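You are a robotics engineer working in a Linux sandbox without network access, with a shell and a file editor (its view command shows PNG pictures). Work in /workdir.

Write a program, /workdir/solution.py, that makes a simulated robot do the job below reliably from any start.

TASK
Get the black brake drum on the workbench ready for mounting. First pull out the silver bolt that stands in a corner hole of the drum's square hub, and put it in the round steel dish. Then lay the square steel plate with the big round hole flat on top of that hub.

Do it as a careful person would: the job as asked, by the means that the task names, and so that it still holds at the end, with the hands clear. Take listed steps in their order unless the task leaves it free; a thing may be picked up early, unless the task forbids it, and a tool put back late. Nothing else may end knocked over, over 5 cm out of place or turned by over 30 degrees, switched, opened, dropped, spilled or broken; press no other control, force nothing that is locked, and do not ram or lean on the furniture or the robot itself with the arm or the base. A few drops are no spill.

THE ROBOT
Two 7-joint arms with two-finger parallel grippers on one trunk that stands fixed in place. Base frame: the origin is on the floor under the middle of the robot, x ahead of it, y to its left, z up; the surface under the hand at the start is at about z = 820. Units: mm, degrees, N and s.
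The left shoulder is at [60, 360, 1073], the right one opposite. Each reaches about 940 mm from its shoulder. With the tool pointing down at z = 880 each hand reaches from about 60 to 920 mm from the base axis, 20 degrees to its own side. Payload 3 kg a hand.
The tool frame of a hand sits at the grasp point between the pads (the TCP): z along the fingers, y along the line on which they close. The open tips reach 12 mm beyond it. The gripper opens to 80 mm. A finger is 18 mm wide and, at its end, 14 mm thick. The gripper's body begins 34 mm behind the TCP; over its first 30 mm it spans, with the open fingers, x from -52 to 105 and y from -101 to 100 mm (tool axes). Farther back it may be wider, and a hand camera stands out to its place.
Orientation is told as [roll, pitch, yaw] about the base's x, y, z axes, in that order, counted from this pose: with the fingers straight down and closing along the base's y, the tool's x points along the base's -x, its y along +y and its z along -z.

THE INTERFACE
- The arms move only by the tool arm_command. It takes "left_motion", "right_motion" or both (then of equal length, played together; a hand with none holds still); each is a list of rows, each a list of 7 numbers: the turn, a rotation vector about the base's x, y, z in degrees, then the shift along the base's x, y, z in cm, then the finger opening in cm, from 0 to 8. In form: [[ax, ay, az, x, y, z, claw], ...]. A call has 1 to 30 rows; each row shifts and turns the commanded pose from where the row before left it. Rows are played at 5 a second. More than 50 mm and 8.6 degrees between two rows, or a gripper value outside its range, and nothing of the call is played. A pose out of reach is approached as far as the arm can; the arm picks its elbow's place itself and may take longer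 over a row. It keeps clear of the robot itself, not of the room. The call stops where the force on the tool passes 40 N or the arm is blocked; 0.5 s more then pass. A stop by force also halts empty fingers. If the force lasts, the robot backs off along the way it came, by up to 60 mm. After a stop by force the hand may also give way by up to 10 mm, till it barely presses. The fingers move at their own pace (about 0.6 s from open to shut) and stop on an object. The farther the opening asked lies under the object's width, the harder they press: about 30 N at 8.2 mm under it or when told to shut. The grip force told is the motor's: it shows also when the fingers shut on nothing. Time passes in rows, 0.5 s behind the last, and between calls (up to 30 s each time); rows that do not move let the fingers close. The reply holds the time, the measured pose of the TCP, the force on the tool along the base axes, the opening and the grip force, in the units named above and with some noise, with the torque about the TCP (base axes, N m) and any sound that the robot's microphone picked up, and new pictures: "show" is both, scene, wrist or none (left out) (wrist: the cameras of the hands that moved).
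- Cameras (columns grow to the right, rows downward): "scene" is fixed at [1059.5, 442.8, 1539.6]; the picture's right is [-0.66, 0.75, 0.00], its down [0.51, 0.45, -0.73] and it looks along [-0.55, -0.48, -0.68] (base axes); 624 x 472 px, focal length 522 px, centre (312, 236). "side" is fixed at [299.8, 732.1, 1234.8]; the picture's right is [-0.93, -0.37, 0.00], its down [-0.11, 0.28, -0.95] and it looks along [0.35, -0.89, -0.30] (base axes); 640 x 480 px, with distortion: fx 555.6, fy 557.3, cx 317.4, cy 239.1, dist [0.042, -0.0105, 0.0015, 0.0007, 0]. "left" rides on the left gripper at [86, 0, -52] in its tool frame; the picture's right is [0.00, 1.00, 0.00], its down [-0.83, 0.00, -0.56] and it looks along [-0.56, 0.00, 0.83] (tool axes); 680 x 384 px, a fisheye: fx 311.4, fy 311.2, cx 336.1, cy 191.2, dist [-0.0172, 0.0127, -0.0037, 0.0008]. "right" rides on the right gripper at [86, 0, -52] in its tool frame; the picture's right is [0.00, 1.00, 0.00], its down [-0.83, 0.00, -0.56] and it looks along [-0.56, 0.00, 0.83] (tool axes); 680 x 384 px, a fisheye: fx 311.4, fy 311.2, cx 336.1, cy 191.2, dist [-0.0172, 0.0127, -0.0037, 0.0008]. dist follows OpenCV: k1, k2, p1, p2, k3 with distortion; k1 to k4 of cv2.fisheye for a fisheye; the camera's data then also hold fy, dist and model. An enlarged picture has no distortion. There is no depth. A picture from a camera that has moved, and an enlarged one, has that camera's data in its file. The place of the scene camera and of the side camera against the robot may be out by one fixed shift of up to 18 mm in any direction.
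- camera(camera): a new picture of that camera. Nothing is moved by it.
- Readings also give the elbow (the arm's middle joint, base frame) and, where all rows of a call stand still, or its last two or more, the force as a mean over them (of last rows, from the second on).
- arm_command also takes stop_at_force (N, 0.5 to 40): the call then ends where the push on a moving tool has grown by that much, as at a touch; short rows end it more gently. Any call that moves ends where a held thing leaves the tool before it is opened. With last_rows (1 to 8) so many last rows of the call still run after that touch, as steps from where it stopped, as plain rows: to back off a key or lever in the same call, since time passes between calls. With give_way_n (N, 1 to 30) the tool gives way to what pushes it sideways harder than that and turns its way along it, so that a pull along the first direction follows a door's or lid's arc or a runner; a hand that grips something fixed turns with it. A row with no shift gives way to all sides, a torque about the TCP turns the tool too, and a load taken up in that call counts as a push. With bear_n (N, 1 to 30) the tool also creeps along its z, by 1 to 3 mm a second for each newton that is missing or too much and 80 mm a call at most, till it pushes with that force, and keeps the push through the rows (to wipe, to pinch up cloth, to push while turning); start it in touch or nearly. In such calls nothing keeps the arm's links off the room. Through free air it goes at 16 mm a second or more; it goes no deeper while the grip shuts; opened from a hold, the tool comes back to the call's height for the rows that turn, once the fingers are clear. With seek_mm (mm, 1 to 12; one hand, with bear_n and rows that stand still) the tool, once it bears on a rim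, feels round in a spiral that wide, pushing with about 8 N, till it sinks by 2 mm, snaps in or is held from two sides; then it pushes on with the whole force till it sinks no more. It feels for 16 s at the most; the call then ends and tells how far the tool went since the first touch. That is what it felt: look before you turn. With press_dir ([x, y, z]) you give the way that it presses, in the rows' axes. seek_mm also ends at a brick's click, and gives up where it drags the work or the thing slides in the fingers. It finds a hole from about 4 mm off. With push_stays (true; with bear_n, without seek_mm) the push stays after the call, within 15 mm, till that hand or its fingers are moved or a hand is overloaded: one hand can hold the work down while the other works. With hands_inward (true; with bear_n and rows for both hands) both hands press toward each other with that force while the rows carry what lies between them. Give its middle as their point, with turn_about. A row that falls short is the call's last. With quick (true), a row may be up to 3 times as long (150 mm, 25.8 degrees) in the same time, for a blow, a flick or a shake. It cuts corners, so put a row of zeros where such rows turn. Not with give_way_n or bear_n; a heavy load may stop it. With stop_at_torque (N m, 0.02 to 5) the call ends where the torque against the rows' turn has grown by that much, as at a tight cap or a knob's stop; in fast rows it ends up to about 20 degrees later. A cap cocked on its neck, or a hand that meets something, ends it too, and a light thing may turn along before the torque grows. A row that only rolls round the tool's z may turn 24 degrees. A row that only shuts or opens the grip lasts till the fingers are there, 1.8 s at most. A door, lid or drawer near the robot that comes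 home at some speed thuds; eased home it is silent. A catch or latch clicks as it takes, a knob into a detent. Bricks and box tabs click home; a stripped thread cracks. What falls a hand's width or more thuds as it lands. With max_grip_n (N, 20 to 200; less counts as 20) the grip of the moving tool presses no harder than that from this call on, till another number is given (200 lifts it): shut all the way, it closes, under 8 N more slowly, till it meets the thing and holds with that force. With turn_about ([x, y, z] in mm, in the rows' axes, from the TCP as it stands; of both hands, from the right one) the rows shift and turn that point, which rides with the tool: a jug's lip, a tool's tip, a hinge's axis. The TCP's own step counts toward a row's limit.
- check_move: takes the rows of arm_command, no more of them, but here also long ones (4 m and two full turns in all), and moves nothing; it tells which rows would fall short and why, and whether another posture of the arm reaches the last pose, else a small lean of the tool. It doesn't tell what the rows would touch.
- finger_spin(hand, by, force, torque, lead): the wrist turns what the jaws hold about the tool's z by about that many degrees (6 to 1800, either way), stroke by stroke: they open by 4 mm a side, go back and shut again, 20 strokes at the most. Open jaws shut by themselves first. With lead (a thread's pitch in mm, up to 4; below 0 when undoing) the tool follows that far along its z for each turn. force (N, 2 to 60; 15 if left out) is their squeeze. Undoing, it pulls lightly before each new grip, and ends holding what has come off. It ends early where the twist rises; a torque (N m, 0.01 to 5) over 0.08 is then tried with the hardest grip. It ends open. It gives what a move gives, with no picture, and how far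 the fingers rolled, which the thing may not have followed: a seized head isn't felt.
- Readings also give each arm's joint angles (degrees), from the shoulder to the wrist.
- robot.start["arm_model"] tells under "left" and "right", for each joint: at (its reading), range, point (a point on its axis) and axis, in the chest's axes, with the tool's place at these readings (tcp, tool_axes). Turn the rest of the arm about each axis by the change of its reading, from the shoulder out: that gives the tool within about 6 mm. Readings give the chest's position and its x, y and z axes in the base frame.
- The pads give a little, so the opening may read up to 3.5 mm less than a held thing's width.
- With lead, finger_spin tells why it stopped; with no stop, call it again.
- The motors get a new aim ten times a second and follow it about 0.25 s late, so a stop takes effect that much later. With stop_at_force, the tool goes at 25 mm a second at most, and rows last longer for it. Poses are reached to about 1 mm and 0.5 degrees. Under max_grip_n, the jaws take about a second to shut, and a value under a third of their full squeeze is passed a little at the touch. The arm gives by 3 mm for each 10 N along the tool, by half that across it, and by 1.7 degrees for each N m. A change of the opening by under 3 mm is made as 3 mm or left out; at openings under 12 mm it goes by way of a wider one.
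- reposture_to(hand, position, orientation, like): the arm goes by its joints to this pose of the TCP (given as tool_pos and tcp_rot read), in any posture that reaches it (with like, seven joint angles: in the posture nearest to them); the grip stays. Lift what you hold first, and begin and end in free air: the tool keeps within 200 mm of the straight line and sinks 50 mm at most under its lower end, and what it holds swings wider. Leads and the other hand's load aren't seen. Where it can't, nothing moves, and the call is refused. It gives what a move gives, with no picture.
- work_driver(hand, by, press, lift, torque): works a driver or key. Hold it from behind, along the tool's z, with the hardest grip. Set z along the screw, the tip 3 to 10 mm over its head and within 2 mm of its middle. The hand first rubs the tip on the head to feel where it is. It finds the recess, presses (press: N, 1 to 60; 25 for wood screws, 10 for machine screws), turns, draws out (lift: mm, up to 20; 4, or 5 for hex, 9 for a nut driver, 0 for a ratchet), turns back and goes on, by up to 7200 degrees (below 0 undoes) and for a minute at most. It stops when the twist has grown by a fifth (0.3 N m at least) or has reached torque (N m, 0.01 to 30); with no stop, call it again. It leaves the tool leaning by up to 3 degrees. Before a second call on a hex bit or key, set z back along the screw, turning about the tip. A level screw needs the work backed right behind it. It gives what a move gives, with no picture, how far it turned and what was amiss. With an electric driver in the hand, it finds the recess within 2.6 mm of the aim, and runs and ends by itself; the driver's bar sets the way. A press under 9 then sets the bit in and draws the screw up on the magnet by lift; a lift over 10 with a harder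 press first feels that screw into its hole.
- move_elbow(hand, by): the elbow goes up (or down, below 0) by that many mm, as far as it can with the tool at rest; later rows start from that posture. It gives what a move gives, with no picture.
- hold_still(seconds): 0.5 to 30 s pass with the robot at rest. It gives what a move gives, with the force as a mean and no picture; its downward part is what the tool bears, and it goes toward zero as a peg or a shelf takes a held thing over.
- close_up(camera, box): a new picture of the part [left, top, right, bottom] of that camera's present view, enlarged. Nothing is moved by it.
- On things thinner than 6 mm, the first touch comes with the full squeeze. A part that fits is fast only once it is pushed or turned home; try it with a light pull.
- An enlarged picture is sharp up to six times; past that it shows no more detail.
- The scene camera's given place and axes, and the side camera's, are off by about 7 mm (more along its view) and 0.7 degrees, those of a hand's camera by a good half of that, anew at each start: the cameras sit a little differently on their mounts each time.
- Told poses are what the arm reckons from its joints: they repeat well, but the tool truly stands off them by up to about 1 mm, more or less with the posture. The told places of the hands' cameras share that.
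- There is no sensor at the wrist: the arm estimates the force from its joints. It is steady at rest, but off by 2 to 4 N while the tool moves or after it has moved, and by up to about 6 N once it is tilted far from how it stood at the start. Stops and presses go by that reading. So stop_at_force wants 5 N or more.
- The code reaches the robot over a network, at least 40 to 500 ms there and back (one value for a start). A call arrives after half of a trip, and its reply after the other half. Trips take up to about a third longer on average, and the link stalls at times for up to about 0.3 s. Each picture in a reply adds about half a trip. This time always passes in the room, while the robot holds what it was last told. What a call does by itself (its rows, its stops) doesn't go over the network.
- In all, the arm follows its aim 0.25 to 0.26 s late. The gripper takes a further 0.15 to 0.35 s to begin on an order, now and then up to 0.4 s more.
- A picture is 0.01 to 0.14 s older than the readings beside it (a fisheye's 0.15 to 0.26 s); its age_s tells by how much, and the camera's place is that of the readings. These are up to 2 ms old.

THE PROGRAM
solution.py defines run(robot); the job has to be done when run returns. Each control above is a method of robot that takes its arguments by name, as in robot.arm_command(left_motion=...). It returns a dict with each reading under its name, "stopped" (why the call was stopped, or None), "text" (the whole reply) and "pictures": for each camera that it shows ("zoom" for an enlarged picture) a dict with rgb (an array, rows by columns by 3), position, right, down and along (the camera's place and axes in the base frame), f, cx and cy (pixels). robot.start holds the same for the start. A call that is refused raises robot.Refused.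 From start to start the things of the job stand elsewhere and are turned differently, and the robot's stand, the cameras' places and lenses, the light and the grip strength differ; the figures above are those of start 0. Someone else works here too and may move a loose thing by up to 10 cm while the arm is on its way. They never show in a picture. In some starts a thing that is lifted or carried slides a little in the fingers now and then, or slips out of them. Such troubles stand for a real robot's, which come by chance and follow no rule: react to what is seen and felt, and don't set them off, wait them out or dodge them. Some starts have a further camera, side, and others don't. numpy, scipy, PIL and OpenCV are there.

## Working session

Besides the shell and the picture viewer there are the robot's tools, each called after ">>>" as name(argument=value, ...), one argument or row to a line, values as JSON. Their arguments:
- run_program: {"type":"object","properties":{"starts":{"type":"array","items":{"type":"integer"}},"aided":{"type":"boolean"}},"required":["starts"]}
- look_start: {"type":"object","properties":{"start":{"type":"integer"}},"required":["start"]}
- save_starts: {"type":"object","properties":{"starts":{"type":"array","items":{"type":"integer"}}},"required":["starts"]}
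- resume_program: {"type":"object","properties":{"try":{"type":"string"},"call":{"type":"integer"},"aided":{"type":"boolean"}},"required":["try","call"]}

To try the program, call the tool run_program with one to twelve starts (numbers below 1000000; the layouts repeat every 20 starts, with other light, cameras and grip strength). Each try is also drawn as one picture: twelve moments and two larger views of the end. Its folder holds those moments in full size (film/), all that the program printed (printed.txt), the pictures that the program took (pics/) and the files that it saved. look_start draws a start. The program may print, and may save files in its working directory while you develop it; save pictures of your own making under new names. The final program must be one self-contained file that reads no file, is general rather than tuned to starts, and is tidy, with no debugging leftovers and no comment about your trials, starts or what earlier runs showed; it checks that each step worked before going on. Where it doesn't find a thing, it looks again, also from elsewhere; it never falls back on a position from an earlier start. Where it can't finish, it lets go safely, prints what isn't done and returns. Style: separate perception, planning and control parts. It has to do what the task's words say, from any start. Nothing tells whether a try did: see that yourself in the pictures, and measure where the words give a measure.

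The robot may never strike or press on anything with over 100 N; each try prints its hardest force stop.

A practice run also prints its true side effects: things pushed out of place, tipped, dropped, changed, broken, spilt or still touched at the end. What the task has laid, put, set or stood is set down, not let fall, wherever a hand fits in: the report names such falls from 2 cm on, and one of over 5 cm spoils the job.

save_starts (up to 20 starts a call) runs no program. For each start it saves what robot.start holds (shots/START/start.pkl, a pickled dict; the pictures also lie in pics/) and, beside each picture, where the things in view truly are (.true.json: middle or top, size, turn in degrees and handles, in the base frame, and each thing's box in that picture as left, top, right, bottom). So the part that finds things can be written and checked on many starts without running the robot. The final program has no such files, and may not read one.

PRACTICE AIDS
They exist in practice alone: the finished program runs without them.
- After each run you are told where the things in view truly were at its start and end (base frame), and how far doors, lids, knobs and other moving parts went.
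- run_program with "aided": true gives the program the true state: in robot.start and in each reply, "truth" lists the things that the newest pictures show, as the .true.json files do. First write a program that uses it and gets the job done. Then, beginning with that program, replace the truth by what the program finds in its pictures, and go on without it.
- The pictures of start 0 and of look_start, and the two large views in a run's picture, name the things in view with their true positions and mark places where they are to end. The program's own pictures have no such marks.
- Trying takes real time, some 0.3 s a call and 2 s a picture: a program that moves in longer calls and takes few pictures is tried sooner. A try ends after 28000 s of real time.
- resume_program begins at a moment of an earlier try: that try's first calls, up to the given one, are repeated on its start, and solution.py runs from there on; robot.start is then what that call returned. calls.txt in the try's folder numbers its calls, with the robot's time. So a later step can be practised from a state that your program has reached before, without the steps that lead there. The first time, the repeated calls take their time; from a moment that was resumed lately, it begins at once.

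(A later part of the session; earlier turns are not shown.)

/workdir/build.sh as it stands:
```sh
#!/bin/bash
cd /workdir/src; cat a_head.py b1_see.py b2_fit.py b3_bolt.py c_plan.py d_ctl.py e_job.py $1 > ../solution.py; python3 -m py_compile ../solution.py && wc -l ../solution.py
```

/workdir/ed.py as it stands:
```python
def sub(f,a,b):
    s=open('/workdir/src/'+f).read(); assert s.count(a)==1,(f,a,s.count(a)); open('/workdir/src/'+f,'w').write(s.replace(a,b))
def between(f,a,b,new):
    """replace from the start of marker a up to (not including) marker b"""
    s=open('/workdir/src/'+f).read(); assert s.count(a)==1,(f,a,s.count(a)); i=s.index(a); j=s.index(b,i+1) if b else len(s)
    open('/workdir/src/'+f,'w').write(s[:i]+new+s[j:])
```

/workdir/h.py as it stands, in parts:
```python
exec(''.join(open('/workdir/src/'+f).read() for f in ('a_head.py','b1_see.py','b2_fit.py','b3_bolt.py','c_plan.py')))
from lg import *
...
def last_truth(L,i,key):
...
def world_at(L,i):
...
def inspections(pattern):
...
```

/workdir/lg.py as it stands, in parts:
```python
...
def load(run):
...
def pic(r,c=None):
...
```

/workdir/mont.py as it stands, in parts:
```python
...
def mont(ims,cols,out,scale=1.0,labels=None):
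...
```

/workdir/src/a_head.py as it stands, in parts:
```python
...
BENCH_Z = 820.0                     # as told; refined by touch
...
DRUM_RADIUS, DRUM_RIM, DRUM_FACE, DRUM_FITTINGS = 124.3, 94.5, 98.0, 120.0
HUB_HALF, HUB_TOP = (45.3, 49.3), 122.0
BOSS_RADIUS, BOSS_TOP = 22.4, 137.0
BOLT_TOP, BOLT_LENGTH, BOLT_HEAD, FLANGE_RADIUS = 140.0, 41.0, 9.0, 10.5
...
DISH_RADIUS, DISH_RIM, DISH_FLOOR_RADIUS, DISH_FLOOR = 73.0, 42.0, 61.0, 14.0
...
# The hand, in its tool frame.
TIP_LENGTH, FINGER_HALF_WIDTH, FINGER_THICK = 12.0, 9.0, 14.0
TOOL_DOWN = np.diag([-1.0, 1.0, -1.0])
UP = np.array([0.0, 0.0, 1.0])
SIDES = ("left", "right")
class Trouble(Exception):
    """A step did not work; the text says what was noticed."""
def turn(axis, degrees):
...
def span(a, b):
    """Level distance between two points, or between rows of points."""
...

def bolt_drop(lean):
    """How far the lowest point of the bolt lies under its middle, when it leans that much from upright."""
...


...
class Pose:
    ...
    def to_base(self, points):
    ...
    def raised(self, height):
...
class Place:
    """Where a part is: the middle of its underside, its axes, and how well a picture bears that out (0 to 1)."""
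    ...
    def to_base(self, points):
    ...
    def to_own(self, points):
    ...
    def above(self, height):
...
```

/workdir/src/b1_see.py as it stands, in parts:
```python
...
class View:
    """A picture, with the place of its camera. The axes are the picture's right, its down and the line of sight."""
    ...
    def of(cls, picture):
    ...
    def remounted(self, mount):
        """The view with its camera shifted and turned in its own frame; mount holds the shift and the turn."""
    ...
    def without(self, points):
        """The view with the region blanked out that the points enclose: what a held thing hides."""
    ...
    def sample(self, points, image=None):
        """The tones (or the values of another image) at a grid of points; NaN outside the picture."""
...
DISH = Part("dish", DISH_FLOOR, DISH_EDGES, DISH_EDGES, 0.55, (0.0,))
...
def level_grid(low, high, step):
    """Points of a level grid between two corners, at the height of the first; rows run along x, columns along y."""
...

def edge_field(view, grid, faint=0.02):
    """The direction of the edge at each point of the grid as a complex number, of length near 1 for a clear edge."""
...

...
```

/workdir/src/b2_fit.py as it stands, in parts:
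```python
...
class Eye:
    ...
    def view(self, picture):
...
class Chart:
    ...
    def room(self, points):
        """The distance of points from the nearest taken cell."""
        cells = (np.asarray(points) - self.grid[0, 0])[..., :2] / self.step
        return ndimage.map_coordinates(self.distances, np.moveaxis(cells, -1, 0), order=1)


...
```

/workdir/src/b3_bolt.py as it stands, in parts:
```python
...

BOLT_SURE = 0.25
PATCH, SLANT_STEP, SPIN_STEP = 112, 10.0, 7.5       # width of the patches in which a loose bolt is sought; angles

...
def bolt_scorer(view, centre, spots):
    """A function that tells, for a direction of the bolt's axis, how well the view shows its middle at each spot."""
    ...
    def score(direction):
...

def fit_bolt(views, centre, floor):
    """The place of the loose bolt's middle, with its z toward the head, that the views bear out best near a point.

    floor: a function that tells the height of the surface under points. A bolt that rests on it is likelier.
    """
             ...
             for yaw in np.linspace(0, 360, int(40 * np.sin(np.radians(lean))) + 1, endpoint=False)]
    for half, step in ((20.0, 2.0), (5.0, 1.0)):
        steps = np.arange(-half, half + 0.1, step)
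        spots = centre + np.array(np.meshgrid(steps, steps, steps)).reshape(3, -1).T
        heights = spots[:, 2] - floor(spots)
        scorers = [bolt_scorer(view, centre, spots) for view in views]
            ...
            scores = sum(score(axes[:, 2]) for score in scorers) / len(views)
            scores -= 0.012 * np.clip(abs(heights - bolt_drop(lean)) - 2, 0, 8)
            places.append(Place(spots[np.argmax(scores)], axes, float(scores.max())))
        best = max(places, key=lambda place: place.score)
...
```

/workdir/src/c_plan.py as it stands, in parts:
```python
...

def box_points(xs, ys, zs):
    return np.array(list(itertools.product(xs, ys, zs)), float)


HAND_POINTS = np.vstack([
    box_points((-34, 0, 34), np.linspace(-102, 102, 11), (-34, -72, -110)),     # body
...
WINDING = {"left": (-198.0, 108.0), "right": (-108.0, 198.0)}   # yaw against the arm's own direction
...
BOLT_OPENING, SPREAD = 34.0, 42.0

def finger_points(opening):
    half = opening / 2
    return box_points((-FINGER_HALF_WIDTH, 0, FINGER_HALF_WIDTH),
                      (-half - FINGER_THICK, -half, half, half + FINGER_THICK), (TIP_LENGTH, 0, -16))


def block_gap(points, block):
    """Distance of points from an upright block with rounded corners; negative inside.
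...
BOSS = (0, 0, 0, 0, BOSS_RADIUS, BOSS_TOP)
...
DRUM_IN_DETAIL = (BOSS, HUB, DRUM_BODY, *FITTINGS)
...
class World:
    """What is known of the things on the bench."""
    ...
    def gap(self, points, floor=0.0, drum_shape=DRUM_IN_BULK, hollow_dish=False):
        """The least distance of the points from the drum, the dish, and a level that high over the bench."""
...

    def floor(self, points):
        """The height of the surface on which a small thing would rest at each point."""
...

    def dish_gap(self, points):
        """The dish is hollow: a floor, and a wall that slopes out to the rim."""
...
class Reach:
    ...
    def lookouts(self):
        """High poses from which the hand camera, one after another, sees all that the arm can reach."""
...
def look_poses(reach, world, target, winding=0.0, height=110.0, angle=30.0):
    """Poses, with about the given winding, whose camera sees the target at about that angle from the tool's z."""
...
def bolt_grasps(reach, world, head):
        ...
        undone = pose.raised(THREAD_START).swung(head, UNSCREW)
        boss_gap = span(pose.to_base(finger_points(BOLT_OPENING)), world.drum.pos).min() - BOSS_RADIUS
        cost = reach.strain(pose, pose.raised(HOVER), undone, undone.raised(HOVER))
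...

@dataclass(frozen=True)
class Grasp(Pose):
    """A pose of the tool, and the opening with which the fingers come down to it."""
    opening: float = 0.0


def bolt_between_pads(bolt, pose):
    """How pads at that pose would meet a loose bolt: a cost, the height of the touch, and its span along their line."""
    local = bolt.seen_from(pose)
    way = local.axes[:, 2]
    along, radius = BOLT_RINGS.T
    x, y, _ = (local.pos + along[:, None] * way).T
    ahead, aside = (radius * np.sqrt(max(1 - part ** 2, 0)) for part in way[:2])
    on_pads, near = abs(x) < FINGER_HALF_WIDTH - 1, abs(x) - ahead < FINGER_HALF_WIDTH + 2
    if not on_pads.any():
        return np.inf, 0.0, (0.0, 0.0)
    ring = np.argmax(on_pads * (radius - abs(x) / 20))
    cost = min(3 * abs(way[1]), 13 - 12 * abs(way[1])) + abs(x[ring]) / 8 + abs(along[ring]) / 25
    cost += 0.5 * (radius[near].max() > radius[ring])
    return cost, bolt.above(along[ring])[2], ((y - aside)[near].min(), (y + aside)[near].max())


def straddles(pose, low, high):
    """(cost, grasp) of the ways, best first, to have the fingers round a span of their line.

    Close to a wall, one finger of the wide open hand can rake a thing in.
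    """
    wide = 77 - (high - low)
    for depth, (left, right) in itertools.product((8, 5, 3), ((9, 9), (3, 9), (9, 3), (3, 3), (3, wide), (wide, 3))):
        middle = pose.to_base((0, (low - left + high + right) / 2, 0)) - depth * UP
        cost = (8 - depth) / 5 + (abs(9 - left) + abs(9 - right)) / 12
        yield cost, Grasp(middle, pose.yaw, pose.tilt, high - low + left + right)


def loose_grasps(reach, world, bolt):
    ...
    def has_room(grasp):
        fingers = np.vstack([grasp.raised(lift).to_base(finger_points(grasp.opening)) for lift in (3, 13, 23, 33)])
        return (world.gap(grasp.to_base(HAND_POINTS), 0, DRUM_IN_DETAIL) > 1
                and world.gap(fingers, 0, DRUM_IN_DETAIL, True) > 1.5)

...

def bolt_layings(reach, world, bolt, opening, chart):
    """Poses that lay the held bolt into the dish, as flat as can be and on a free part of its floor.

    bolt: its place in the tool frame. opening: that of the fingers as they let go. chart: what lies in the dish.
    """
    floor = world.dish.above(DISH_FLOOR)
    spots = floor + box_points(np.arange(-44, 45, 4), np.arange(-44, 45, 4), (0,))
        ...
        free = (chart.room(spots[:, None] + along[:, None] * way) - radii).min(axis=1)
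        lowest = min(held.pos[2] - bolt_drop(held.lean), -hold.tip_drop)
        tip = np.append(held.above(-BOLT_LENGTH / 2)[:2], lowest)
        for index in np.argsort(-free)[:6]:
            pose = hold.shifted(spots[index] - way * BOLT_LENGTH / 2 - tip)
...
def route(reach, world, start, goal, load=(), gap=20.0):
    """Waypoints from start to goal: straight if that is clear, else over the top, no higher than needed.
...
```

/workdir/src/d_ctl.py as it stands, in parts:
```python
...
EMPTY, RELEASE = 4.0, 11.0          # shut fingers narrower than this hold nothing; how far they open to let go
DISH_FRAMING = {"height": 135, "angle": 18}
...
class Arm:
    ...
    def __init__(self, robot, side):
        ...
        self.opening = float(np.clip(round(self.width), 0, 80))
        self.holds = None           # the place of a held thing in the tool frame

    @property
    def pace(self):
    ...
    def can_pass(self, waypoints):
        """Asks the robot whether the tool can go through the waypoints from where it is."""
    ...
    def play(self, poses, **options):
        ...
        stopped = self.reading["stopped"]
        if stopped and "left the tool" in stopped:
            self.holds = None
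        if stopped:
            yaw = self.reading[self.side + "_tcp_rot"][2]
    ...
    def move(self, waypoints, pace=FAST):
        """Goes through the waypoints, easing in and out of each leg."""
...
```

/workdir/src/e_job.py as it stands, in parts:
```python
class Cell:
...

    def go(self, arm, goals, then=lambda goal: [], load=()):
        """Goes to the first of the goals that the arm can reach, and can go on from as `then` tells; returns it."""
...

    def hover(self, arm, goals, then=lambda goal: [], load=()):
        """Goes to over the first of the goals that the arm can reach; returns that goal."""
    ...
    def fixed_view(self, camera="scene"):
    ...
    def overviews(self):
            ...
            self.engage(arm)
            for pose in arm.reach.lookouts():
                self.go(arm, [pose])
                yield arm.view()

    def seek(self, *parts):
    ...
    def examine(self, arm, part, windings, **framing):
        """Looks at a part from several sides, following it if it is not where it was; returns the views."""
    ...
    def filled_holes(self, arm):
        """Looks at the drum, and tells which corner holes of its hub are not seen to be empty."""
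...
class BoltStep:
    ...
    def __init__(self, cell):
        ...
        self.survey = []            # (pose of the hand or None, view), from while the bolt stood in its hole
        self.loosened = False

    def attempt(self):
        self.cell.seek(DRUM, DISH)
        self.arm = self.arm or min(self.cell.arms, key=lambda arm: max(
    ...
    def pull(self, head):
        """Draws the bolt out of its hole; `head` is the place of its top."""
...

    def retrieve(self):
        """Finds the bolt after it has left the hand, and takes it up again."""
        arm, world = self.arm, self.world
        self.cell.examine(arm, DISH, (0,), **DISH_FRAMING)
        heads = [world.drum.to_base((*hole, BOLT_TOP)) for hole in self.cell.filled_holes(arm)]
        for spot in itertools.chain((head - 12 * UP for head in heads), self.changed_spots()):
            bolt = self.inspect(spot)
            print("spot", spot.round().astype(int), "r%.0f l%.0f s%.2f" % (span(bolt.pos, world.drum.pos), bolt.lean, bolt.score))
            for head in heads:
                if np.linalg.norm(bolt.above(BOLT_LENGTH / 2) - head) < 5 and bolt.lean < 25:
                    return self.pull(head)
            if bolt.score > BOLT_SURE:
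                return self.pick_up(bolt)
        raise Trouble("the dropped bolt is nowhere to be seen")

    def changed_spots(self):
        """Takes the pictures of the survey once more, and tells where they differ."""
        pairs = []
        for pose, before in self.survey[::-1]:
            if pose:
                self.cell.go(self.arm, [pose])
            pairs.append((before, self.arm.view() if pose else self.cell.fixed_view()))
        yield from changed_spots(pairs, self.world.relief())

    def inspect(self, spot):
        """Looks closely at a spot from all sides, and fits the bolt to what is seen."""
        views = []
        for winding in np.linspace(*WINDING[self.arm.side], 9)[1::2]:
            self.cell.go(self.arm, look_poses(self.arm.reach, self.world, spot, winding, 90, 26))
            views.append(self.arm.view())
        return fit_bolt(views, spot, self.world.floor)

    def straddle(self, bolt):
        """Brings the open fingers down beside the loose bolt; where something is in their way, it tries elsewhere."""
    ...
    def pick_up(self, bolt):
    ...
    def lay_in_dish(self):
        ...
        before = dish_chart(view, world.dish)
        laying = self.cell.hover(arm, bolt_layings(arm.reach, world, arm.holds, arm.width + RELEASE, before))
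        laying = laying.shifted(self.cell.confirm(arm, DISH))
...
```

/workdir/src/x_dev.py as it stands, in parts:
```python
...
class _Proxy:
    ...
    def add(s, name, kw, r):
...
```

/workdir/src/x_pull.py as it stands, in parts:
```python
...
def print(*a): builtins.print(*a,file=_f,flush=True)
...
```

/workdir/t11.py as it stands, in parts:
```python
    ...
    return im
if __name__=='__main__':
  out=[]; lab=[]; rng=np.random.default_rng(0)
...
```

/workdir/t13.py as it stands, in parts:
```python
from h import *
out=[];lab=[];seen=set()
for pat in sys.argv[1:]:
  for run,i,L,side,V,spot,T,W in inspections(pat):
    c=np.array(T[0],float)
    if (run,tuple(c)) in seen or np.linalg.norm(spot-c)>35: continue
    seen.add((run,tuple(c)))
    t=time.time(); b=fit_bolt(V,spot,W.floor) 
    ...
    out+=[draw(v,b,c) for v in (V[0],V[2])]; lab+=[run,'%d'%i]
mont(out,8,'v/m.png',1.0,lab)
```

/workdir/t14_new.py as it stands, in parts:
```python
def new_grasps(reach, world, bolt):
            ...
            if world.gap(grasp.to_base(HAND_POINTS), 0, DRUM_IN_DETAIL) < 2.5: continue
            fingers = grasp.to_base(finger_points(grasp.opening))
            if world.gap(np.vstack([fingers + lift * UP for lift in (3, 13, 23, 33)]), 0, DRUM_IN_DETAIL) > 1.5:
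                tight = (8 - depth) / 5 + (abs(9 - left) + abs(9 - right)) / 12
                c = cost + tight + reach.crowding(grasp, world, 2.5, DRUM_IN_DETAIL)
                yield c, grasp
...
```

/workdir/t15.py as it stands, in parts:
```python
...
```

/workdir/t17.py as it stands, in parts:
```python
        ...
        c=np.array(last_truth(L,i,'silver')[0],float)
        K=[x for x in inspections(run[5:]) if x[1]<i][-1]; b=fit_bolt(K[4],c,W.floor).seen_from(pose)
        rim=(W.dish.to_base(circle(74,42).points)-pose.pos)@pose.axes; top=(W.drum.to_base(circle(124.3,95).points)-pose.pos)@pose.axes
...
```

View /workdir/v/m.png

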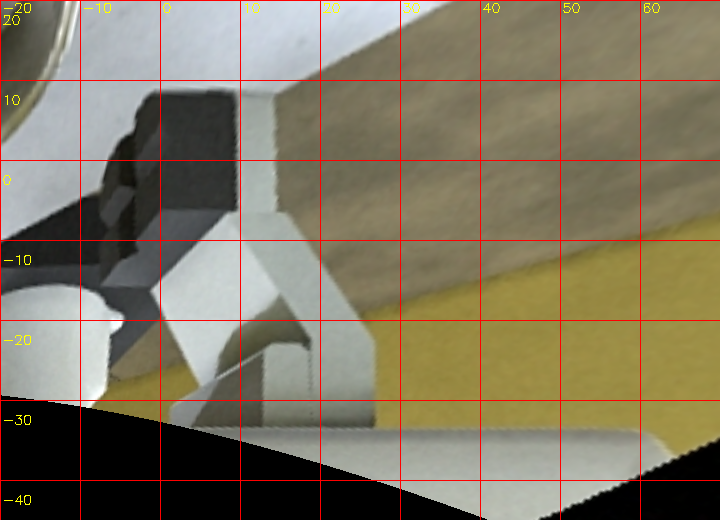

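```bash
cd /workdir && python3 - <<'E'
from ed import *
between('c_plan.py','def finger_points','def block_gap','''def finger_points(opening):
    half = opening / 2
    return np.vstack([box_points((-FINGER_HALF_WIDTH, 0, FINGER_HALF_WIDTH), (-half - thick, -half, half, half + thick), (z,))
                      for z, thick in FINGER_PROFILE])


''')
sub('a_head.py','TIP_LENGTH, FINGER_HALF_WIDTH, FINGER_THICK = 12.0, 9.0, 14.0','''TIP_LENGTH, FINGER_HALF_WIDTH = 12.0, 9.0
FINGER_PROFILE = ((TIP_LENGTH, 14), (-4, 14), (-9, 18), (-15, 23), (-21, 27))        # z, and the thickness there''')
sub('c_plan.py','boss_gap = span(pose.to_base(finger_points(BOLT_OPENING)), world.drum.pos).min() - BOSS_RADIUS','boss_gap = block_gap(world.drum.to_own(pose.to_base(finger_points(BOLT_OPENING))), BOSS).min()')
sub('c_plan.py','''        fingers = np.vstack([grasp.raised(lift).to_base(finger_points(grasp.opening)) for lift in (3, 13, 23, 33)])
''','''        fingers = grasp.to_base(finger_points(grasp.opening))
        sweep = grasp.to_base(box_points((-6, 6), np.linspace(-0.5, 0.5, 9) * grasp.opening, (TIP_LENGTH,)))
        swept = np.vstack([sweep + 3 * UP] + [fingers + lift * UP for lift in (3, 13, 23, 33)])
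''')
sub('c_plan.py','world.gap(fingers, 0, DRUM_IN_DETAIL, True) > 1.5','world.gap(swept, 0, DRUM_IN_DETAIL, True) > 1.5')
between('c_plan.py','    def floor(self','    def dish_gap','''    def floors(self, points):
        """The lowest and the highest surface on which a small thing may rest at each point; they differ at the hub."""
        low = BENCH_Z + np.select([span(points, self.drum.pos) < DRUM_RADIUS,
                                   span(points, self.dish.pos) < DISH_FLOOR_RADIUS], [DRUM_FACE, DISH_FLOOR])
        return low, np.where(span(points, self.drum.pos) < max(HUB_HALF) + 8, BENCH_Z + HUB_TOP, low)

    def relief(self):
        """A grid round the drum, at the height that the middle of a loose bolt would have at each place."""
        grid = level_grid(self.drum.pos - 450, self.drum.pos + 450, 1.5)
        grid[..., 2] = self.floors(grid)[1] + FLANGE_RADIUS
        return grid

''')
sub('b3_bolt.py','def fit_bolt(views, centre, floor):','def fit_bolt(views, centre, floors):')
sub('b3_bolt.py','floor: a function that tells the height of the surface under points. A bolt that rests on it is likelier.','floors: a function that tells the lowest and highest surface at points; the bolt should rest on one.')
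sub('b3_bolt.py','heights = spots[:, 2] - floor(spots)','low, high = floors(spots)')
sub('b3_bolt.py','''            scores -= 0.012 * np.clip(abs(heights - bolt_drop(lean)) - 2, 0, 8)
''','''            foot = spots[:, 2] - bolt_drop(lean)
            scores -= 0.04 * np.maximum(low - foot - 2, 0) + 0.012 * np.clip(foot - high - 2, 0, 8)
''')
sub('e_job.py','self.world.floor)','self.world.floors)')
E
sed -i 's/W.floor)/W.floors)/' t13.py t15.py t17.py
cat >> h.py <<'E'
def resurveys(pattern):
    for run in sorted(glob.glob('runs/'+pattern)):
        if 'spot' not in open(run+'/printed.txt').read(): continue
        L=load(run[5:])
        C=[k for k,(n,kw,r) in enumerate(L) if n=='camera' and kw['camera'] in SIDES]
        S=[k for k,(n,kw,r) in enumerate(L) if n=='camera' and kw['camera']=='scene']
        def V(k):
            c=L[k][1]['camera']; v=View.of(pic(L[k][2])); return v if c=='scene' else v.remounted(L[k][2]['mounts'][c])
        first=[k for k in S if k<C[0]][-1]; sv=C[2:6]
        for s in S:
            K=[k for k in C if k<s][-4:]
            if s<=sv[-1] or len(K)<4 or np.linalg.norm(V(K[0]).pos-V(sv[3]).pos)>6: continue
            W=world_at(L,s); b0=np.array(last_truth(L,sv[0],'silver')[0],float)
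            standing=b0+21*UP+box_points((-11,11),(-11,11),(2,-18))
            pairs=[(V(a).without(standing),V(b)) for a,b in zip(sv[::-1],K)]+[(V(first),V(s))]
            nxt=[k for k in C if k>s][:4]
            yield run[5:].replace('start',''),s,L,pairs,W,np.array(last_truth(L,nxt[-1] if nxt else s,'silver')[0],float),[V(k) for k in nxt]
E
cat > t19.py <<'E'
from h import *
def blobs_of(pairs,grid):
    total = 0
    for before, after in pairs:
        old, new = before.sample(grid), after.sample(grid)
        seen = ndimage.binary_erosion(np.isfinite(old + new), iterations=3)
        old, new = np.nan_to_num(old), np.nan_to_num(new)
        new -= ndimage.gaussian_filter((new - old) * seen, 15)
        change = np.maximum(new - ndimage.maximum_filter(old, 2), ndimage.minimum_filter(old, 2) - new)
        total += np.clip(change - 0.04, 0, 0.2) * seen
    return ndimage.gaussian_filter(total, 4) - ndimage.gaussian_filter(total, 16)
if __name__=='__main__':
 seen=set()
 for pat in sys.argv[1:]:
  for run,s,L,pairs,W,c,V in resurveys(pat):
    if (run,tuple(c)) in seen: continue
    seen.add((run,tuple(c)))
    g=W.relief(); B=blobs_of(pairs,g); o=[]
    for _ in range(3):
        k=np.unravel_index(np.argmax(B),B.shape); o.append('%.2f@%.0f'%(B[k],span(g[k],c))); B[span(g,g[k])<40]=-1
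    print(run,s,'z%.0f'%c[2],*o,end=' | ')
E
python3 t19.py '017*' '018*' '019*'
```

```text
017_17 73 z842 0.34@21 0.15@22 0.13@68 | 017_17 123 z842 0.32@16 0.14@59 0.13@27 | 017_32 71 z927 0.41@17 0.13@452 0.13@529 | 018_0 71 z842 0.28@4 0.12@248 0.12@40 | 018_0 120 z842 0.28@5 0.19@37 0.14@697 | 018_11 72 z828 0.32@5 0.11@176 0.08@256 | 018_2 71 z828 0.37@8 0.17@661 0.14@714 | 018_3 71 z828 0.18@10 0.11@158 0.08@216 | 018_4 71 z828 0.34@3 0.12@238 0.12@379 | 018_6 71 z842 0.35@6 0.14@125 0.11@260 | 018_8 109 z840 0.41@6 0.31@674 0.14@484 | 018_9 71 z828 0.34@8 0.13@160 0.13@73 | 019_10 68 z828 0.44@5 0.14@404 0.12@355 | 019_10 121 z927 0.56@15 0.20@41 0.13@376 | 019_10 173 z842 0.21@13 0.15@47 0.15@34 | 019_10 262 z748 0.32@358 0.26@459 0.25@440 | 019_10 390 z748 0.32@358 0.26@459 0.25@441 | 019_12 69 z949 0.32@15 0.18@195 0.13@196 | 019_12 120 z828 0.30@13 0.16@374 0.12@99 | 019_12 174 z939 0.57@2 0.15@68 0.14@340 | 019_14 70 z828 0.29@5 0.13@395 0.11@239 | 019_14 124 z840 0.23@7 0.15@51 0.13@328 | 019_14 174 z828 0.33@14 0.18@76 0.13@364 | 019_14 236 z828 0.30@8 0.24@92 0.18@132 | 019_16 69 z828 0.36@11 0.13@161 0.12@301 | 019_16 121 z927 0.51@6 0.13@75 0.12@110 | 019_16 171 z828 0.27@6 0.17@263 0.15@402 | 019_2 104 z828 0.43@6 0.16@716 0.16@81 | 019_2 171 z828 0.41@8 0.19@111 0.18@138 | 019_2 227 z828 0.39@9 0.19@84 0.17@121 | 019_2 281 z828 0.33@11 0.19@73 0.17@351 | 019_20 69 z828 0.33@14 0.12@88 0.12@537 | 019_20 122 z828 0.25@275 0.21@117 0.21@231 | 019_6 70 z939 0.41@7 0.12@94 0.12@79 | 019_6 121 z842 0.32@3 0.13@88 0.11@175 | 019_6 175 z842 0.34@4 0.13@666 0.12@173 | 019_6 227 z828 0.30@6 0.20@117 0.11@85 | 019_7 69 z828 0.32@12 0.24@665 0.15@600 | 019_7 122 z828 0.26@10 0.24@703 0.15@632 | 019_7 174 z846 0.27@841 0.25@25 0.21@457 | 019_7 358 z842 0.24@36 0.21@12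 0.20@458 | 
```

```bash
cd /workdir && python3 - <<'E'
from ed import *
sub('b3_bolt.py','PATCH, SLANT_STEP, SPIN_STEP = 112,','PATCH, SLANT_STEP, SPIN_STEP = 144,')
sub('b3_bolt.py','((20.0, 2.0), (5.0, 1.0))','((34.0, 2.0), (5.0, 1.0))')
sub('b3_bolt.py','np.meshgrid(steps, steps, steps))','np.meshgrid(steps, steps, steps[abs(steps) < 25]))')
E
cat > t20.py <<'E'
from h import *
for pat in sys.argv[1:]:
  for run,i,L,side,V,spot,T,W in inspections(pat):
    c=np.array(T[0],float); near=span(spot,c)<40
    if run in('019_10','019_20') and i>300: continue
    if run=='018_2' and i>100: continue
    b=fit_bolt(V,spot,W.floors); e=np.linalg.norm(b.pos-c)
    ok=e<5 and abs(b.lean-T[2])<20
    print(('%s/%d'%(run[2:],i) if not ok or b.score<0.3 else ''),'%.2f'%b.score,'' if ok else ('WRONG' if near else 'none')+' e%.0f l%.0f/%d'%(e,b.lean,T[2]),'D' if span(c,W.dish.pos)<61 and near else '',end='| ')
E
time python3 t20.py '017*' '018*' '019*'
```

```text
 0.43  |  0.43  |  0.44  D|  0.41  D|  0.50  |  0.34  D| 8_0/133 0.26 WRONG e25 l90/79 D|  0.47  |  0.42  |  0.42  |  0.46  | 8_6/84 0.37 WRONG e29 l140/79 D|  0.59  | 8_8/121 0.29  |  0.34  |  0.37  |  0.38  |  0.45  D| 9_10/275 0.03 none e370 l20/79 | 9_10/288 0.16 none e484 l110/79 |  0.48  |  0.38  |  0.57  |  0.41  |  0.36  | 9_14/186 0.30 WRONG e40 l100/79 |  0.36  |  0.43  |  0.61  |  0.39  |  0.43  |  0.40  |  0.33  |  0.36  |  0.37  | 9_20/82 0.30  | 9_20/135 0.26 none e259 l120/79 | 9_20/148 0.34 none e206 l170/79 | 9_20/161 0.22 none e138 l60/79 | 9_20/174 0.32 none e148 l140/79 | 9_20/214 0.28 none e260 l110/79 | 9_20/227 0.22 none e132 l70/79 | 9_20/241 0.25 none e208 l40/79 | 9_20/255 0.26 none e203 l30/79 |  0.41  |  0.44  D|  0.45  D|  0.40  |  0.38  |  0.40  | 9_7/212 0.29 WRONG e17 l140/101 D|  0.34  D|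 9_7/271 0.20 none e446 l170/101 |  0.35  D|  0.36  D| 
real	0m45.253s
user	0m43.198s
sys	0m1.517s
```

```bash
cd /workdir && cat > t21.py <<'E'
from t19 import *
def change_of(pairs,grid):
    total = 0
    for before, after in pairs:
        old, new = before.sample(grid), after.sample(grid)
        seen = ndimage.binary_erosion(np.isfinite(old + new), iterations=3)
        old, new = np.nan_to_num(old), np.nan_to_num(new)
        new -= ndimage.gaussian_filter((new - old) * seen, 15)
        change = np.maximum(new - ndimage.maximum_filter(old, 2), ndimage.minimum_filter(old, 2) - new)
        total += np.clip(change - 0.04, 0, 0.2) * seen
    return total
out=[];lab=[]; D=[]
seen=set()
for pat in sys.argv[1:]:
  for run,s,L,pairs,W,c,V in resurveys(pat):
    if (run,tuple(c)) in seen and span(c,W.dish.pos)>61 or len(V)<4 or c[2]<800: continue
    seen.add((run,tuple(c)))
    g=W.relief(); T=change_of(pairs,g); B=ndimage.gaussian_filter(T, 4) - ndimage.gaussian_filter(T, 16); B[span(g,c)>60]=-1
    spot=g[np.unravel_index(np.argmax(B),B.shape)]
    if np.median([span(v.pos,c) for v in V])>150 or run=='019_20' and s>100: continue
    k=np.rint((c-g[0,0])[:2]/1.5).astype(int); sl=np.s_[k[0]-60:k[0]+60,k[1]-60:k[1]+60]
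    D.append((run,s,g[sl],T[sl],W.drum.pos,W.dish.pos,c,last_truth(L,s+12,'silver')[2],spot,[(v.picture,v.pos,v.axes) for v in V]))
    out.append(cv2.applyColorMap(np.uint8(np.clip(T[sl]*400,0,255)),2)); lab.append(run[2:]+('D' if span(c,W.dish.pos)<61 else ''))
mont(out,10,'v/m.png',1.1,lab); pickle.dump(D,open('D.pkl','wb')); print(len(D))
E
python3 t21.py '017*' '018*' '019*'
```

```text
Traceback (most recent call last):
  File "/workdir/t21.py", line 24, in <module>
    mont(out,10,'v/m.png',1.1,lab); pickle.dump(D,open('D.pkl','wb')); print(len(D))
    ~~~~^^^^^^^^^^^^^^^^^^^^^^^^^^
  File "/workdir/mont.py", line 3, in mont
    h=max(i.shape[0] for i in ims);w=max(i.shape[1] for i in ims)
  File "/workdir/mont.py", line 3, in <genexpr>
    h=max(i.shape[0] for i in ims);w=max(i.shape[1] for i in ims)
          ^^^^^^^
AttributeError: 'NoneType' object has no attribute 'shape'
```

View /workdir/v/m.png

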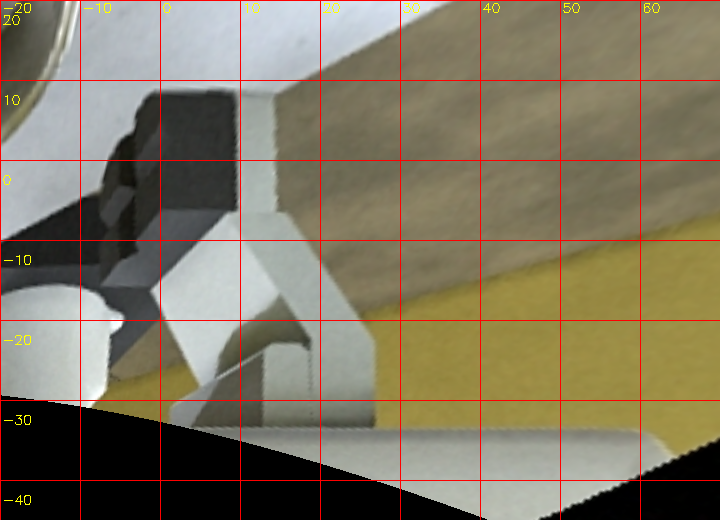

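```bash
cd /workdir && python3 - <<'E'
from ed import *
between('c_plan.py','    def relief(self','        grid[..., 2] = self.floors','''    def relief(self, centre):
        """A grid round a point, at the height that the middle of a loose bolt would have at each place."""
        grid = level_grid(centre - 400, centre + 400, 1.5)
''')
E
sed -i 's/W.relief()/W.relief(c.round(-2))/' t19.py t21.py; python3 t21.py '017*' '018*' '019*'
```

```text
40
```

View /workdir/v/m.png

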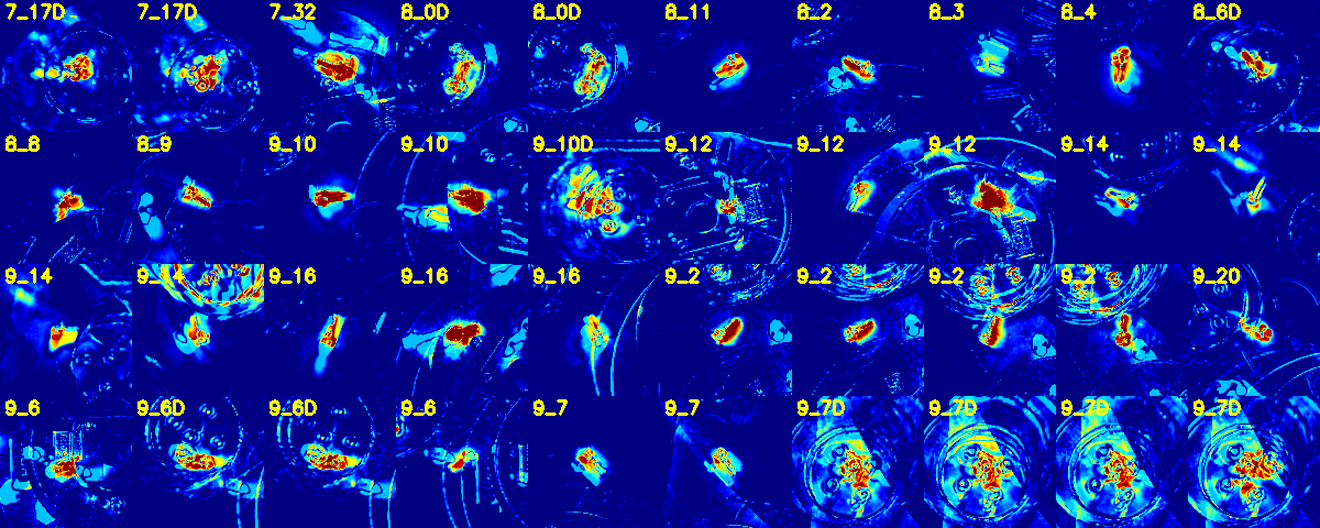

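```bash
cd /workdir && cat > t22.py <<'E'
from h import *
D=pickle.load(open('D.pkl','rb'))
poses = [(yaw, lean) for lean in range(0, 181, 10) for yaw in np.linspace(0, 360, int(40 * np.sin(np.radians(lean))) + 1, endpoint=False)]
variants=[(0,0),(0.1,0),(0.2,0),(0,0.07),(0.1,0.07),(0.2,0.07)]
res={v:[] for v in variants}
for run,s,g,T,dp,sp,c,tl,spot,VV in D:
    W=World(Place(dp),Place(sp)); V=[replace(View.of(p),pos=a,axes=b) for p,a,b in VV]
    steps=np.arange(-34,34.1,2.); spots=spot+np.array(np.meshgrid(steps,steps,steps[abs(steps)<25])).reshape(3,-1).T
    low,high=W.floors(spots); sc=[bolt_scorer(v,spot,spots) for v in V]
    Tb=ndimage.gaussian_filter(T,3)
    ch=np.minimum(ndimage.map_coordinates(Tb,((spots-g[0,0])[:,:2]/1.5).T,order=1),0.4)/0.4
    good=np.linalg.norm(spots-c,axis=1)<6
    best={v:[-1,-1] for v in variants}
    for yaw,lean in poses:
        ax=turn('yz',[lean,yaw]); S=sum(f(ax[:,2]) for f in sc)/len(V); foot=spots[:,2]-bolt_drop(lean)
        S=S-0.04*np.maximum(low-foot-2,0)-0.012*np.clip(foot-high-2,0,8)
        far=np.linalg.norm(spots-c,axis=1)>10
        for v in variants:
            X=S+v[0]*ch-v[1]*(10<lean<60 or 110<lean<170)
            if abs(lean-tl)<22: best[v][0]=max(best[v][0],X[good].max()); best[v][1]=max(best[v][1],X[far].max())
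            elif abs(lean-tl)>40: best[v][1]=max(best[v][1],X.max())
    m=[best[v][0]-best[v][1] for v in variants]
    if min(m)<0.05: print(run,s,np.round(m,2))
E
time python3 t22.py
```

```text
017_17 123 [0.06 0.05 0.03 0.07 0.05 0.03]
018_0 71 [0.03 0.04 0.04 0.04 0.04 0.04]
018_0 120 [-0.    0.01  0.01 -0.    0.02  0.02]
018_6 71 [-0.05  0.01  0.07  0.02  0.07  0.07]
019_14 174 [-0.03  0.02 -0.   -0.03  0.04  0.03]
019_20 69 [-0.01  0.03  0.02 -0.01  0.06  0.09]
019_6 70 [0.02 0.06 0.09 0.03 0.06 0.1 ]
019_6 121 [0.05 0.07 0.09 0.07 0.11 0.14]
019_7 200 [0.01 0.05 0.05 0.04 0.06 0.06]
019_7 298 [0.02 0.05 0.05 0.05 0.05 0.05]
019_7 358 [-0.02  0.05  0.08  0.03  0.09  0.09]
real	0m30.979s
user	0m29.414s
sys	0m1.308s
```

```bash
cd /workdir && python3 - <<'E'
from ed import *
between('b3_bolt.py','def changed_spots','BOLT_SURE = ','''@dataclass(frozen=True)
class Changes:
    """How much the look of each point of a grid has changed between earlier and later views."""
    grid: np.ndarray
    amounts: np.ndarray

    @classmethod
    def between(cls, pairs, grid):
        amounts = 0
        for before, after in pairs:
            old, new = before.sample(grid), after.sample(grid)
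            seen = ndimage.binary_erosion(np.isfinite(old + new), iterations=3)
            old, new = np.nan_to_num(old), np.nan_to_num(new)
            new -= ndimage.gaussian_filter((new - old) * seen, 15)
            change = np.maximum(new - ndimage.maximum_filter(old, 2), ndimage.minimum_filter(old, 2) - new)
            amounts += np.clip(change - 0.04, 0, 0.2) * seen
        return cls(grid, ndimage.gaussian_filter(amounts, 3))

    def at(self, points):
        """From 0 where nothing has changed to 1 where something clearly has."""
        return np.minimum(look_up(self.grid, self.amounts, points) / 0.4, 1)

    def spots(self, count=5):
        """The middles of bolt-sized changes, best first; those near the middle of the grid count for more."""
        blobs = ndimage.gaussian_filter(self.amounts, 2.5) - ndimage.gaussian_filter(self.amounts, 16)
        blobs /= 1 + (span(self.grid, self.grid.mean(axis=(0, 1))) / 400) ** 2
        for _ in range(count):
            spot = self.grid[np.unravel_index(np.argmax(blobs), blobs.shape)]
            blobs[span(self.grid, spot) < 45] = -1
            yield spot


''')
sub('b3_bolt.py','BOLT_SURE = 0.25','BOLT_SURE = 0.36                    # the score from which a fit of the loose bolt is believed')
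between('b3_bolt.py','def fit_bolt',None,'''def fit_bolt(views, centre, floors, changes):
    """The place of the loose bolt's middle, with its z toward the head, that the views bear out best near a point.

    A place is likelier where something has changed, and where the bolt would lie or stand on a surface.
    floors: a function that tells the lowest and the highest surface at points.
    """
    poses = [(yaw, lean) for lean in range(0, 181, 10)
             for yaw in np.linspace(0, 360, int(40 * np.sin(np.radians(lean))) + 1, endpoint=False)]
    for half, step in ((34.0, 2.0), (5.0, 1.0)):
        steps = np.arange(-half, half + 0.1, step)
        spots = centre + box_points(steps, steps, steps[abs(steps) < 25])
        (low, high), news = floors(spots), 0.15 * changes.at(spots)
        scorers = [bolt_scorer(view, centre, spots) for view in views]
        places = []
        for yaw, lean in poses:
            axes, foot = turn("yz", [lean, yaw]), spots[:, 2] - bolt_drop(lean)
            scores = sum(score(axes[:, 2]) for score in scorers) / len(views) + news
            scores -= 0.04 * np.maximum(low - foot - 2, 0) + 0.012 * np.clip(foot - high - 2, 0, 8)
            unsteady = 0.07 * (10 < lean < 60 or 110 < lean < 170)
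            places.append(Place(spots[np.argmax(scores)], axes, float(scores.max() - unsteady)))
        best = max(places, key=lambda place: place.score)
        centre = best.pos
    return best


''')
sub('c_plan.py','''def box_points(xs, ys, zs):
    return np.array(list(itertools.product(xs, ys, zs)), float)


''','')
sub('a_head.py','def bolt_drop','''def box_points(xs, ys, zs):
    return np.array(list(itertools.product(xs, ys, zs)), float)


def bolt_drop''')
sub('b1_see.py','def edge_field','''def look_up(grid, values, points):
    """What the values on a level grid come to at the points."""
    cells = (np.asarray(points) - grid[0, 0])[..., :2] / span(grid[1, 0], grid[0, 0])
    return ndimage.map_coordinates(values, np.moveaxis(cells, -1, 0), order=1)


def edge_field''')
sub('b2_fit.py','''        cells = (np.asarray(points) - self.grid[0, 0])[..., :2] / self.step
        return ndimage.map_coordinates(self.distances, np.moveaxis(cells, -1, 0), order=1)
''','''        return look_up(self.grid, self.distances, points)
''')
sub('c_plan.py','def bolt_layings(reach, world, bolt, opening, chart):','def bolt_layings(reach, world, bolt, opening, chart, falls):')
sub('c_plan.py','''chart: what lies in the dish.
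''','''chart: what lies in the dish.
    falls: places to which the bolt has fallen; it is set down afresh, away from them.
''')
sub('c_plan.py','''        lowest = min(held''','''        free = np.min([free, *(span(spots, fall) - 30 for fall in falls)], axis=0)
        lowest = min(held''')
sub('c_plan.py','np.argsort(-free)[:6]','np.argsort(-free)[:12]')
between('e_job.py','    def go(self, arm, goals','    def hover(','''    def way(self, arm, goals, then=lambda goal: [], load=()):
        """Waypoints to the first of the goals that the arm can reach, and can go on from as `then` tells; or None."""
        for goal in goals[:12]:
            waypoints = route(arm.reach, self.world, arm.aim, goal, load)
            if arm.can_pass(waypoints + then(goal)):
                return waypoints
        return None

    def go(self, arm, goals, *options, **named):
        """Follows the way to one of the goals, and returns that goal."""
        waypoints = self.way(arm, goals, *options, **named)
        if waypoints is None:
            raise Trouble(f"the {arm.side} arm has no way to where it is needed")
        arm.move(waypoints, arm.pace)
        return waypoints[-1]

    def views_from(self, arm, choices):
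        """Views of the hand camera: one from each list of poses in which the arm can reach any."""
        for goals in choices:
            waypoints = self.way(arm, goals)
            if waypoints:
                arm.move(waypoints, arm.pace)
                yield arm.view()

''')
sub('e_job.py','''            for pose in arm.reach.lookouts():
                self.go(arm, [pose])
                yield arm.view()
''','''            yield from self.views_from(arm, ([pose] for pose in arm.reach.lookouts()))
''')
between('e_job.py','    def retrieve(self):','    def straddle(','''    def retrieve(self):
        """Finds the bolt after it has left the hand, and takes it up again."""
        arm, world = self.arm, self.world
        self.cell.examine(arm, DISH, (0,), **DISH_FRAMING)
        heads = [world.drum.to_base((*hole, BOLT_TOP)) for hole in self.cell.filled_holes(arm)]
        changes = self.repeat_survey()
        for spot in [*(head - 12 * UP for head in heads), *changes.spots()]:
            views = list(self.cell.views_from(arm, (look_poses(arm.reach, world, spot, winding, 90, 26)
                                                    for winding in np.linspace(*WINDING[arm.side], 9)[1::2])))
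            if len(views) < 2:
                continue
            bolt = fit_bolt(views, spot, world.floors, changes)
            print("spot", spot.round().astype(int), "r%.0f l%.0f s%.2f" % (span(bolt.pos, world.drum.pos), bolt.lean, bolt.score))
            for head in heads:
                if np.linalg.norm(bolt.above(BOLT_LENGTH / 2) - head) < 5 and bolt.lean < 25:
                    return self.pull(head)
            if bolt.score > BOLT_SURE:
                self.falls.append(bolt.pos)
                return self.pick_up(bolt)
        raise Trouble("the dropped bolt is nowhere to be seen")

    def repeat_survey(self):
        """Takes the pictures of the survey once more, and tells how they differ round where the bolt was lost."""
        pairs = []
        for pose, before in self.survey[::-1]:
            if pose:
                self.cell.go(self.arm, [pose])
            pairs.append((before, self.arm.view() if pose else self.cell.fixed_view()))
        return Changes.between(pairs, self.world.relief(self.arm.last_held_at))

''')
sub('e_job.py','''        self.loosened = False

''','''        self.loosened = False
        self.falls = []             # where the bolt has been found after a slip

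''')
sub('e_job.py','arm.width + RELEASE, before))','arm.width + RELEASE, before, self.falls))')
sub('d_ctl.py','''# the place of a held thing in the tool frame
''','''# the place of a held thing in the tool frame
        self.last_held_at = None    # where the tool was when it last held something
''')
sub('d_ctl.py','''        if stopped and "left the tool" in stopped:
            self.holds = None
''','''        if self.holds or self.last_held_at is None:
            self.last_held_at = self.pos
        if stopped and "left the tool" in stopped:
            self.holds = None
''')
E
grep -n "last_held_at" src/*.py
```

```text
src/d_ctl.py:32:        self.last_held_at = None    # where the tool was when it last held something
src/d_ctl.py:80:        if self.holds or self.last_held_at is None:
src/d_ctl.py:81:            self.last_held_at = self.pos
src/e_job.py:254:        return Changes.between(pairs, self.world.relief(self.arm.last_held_at))
```

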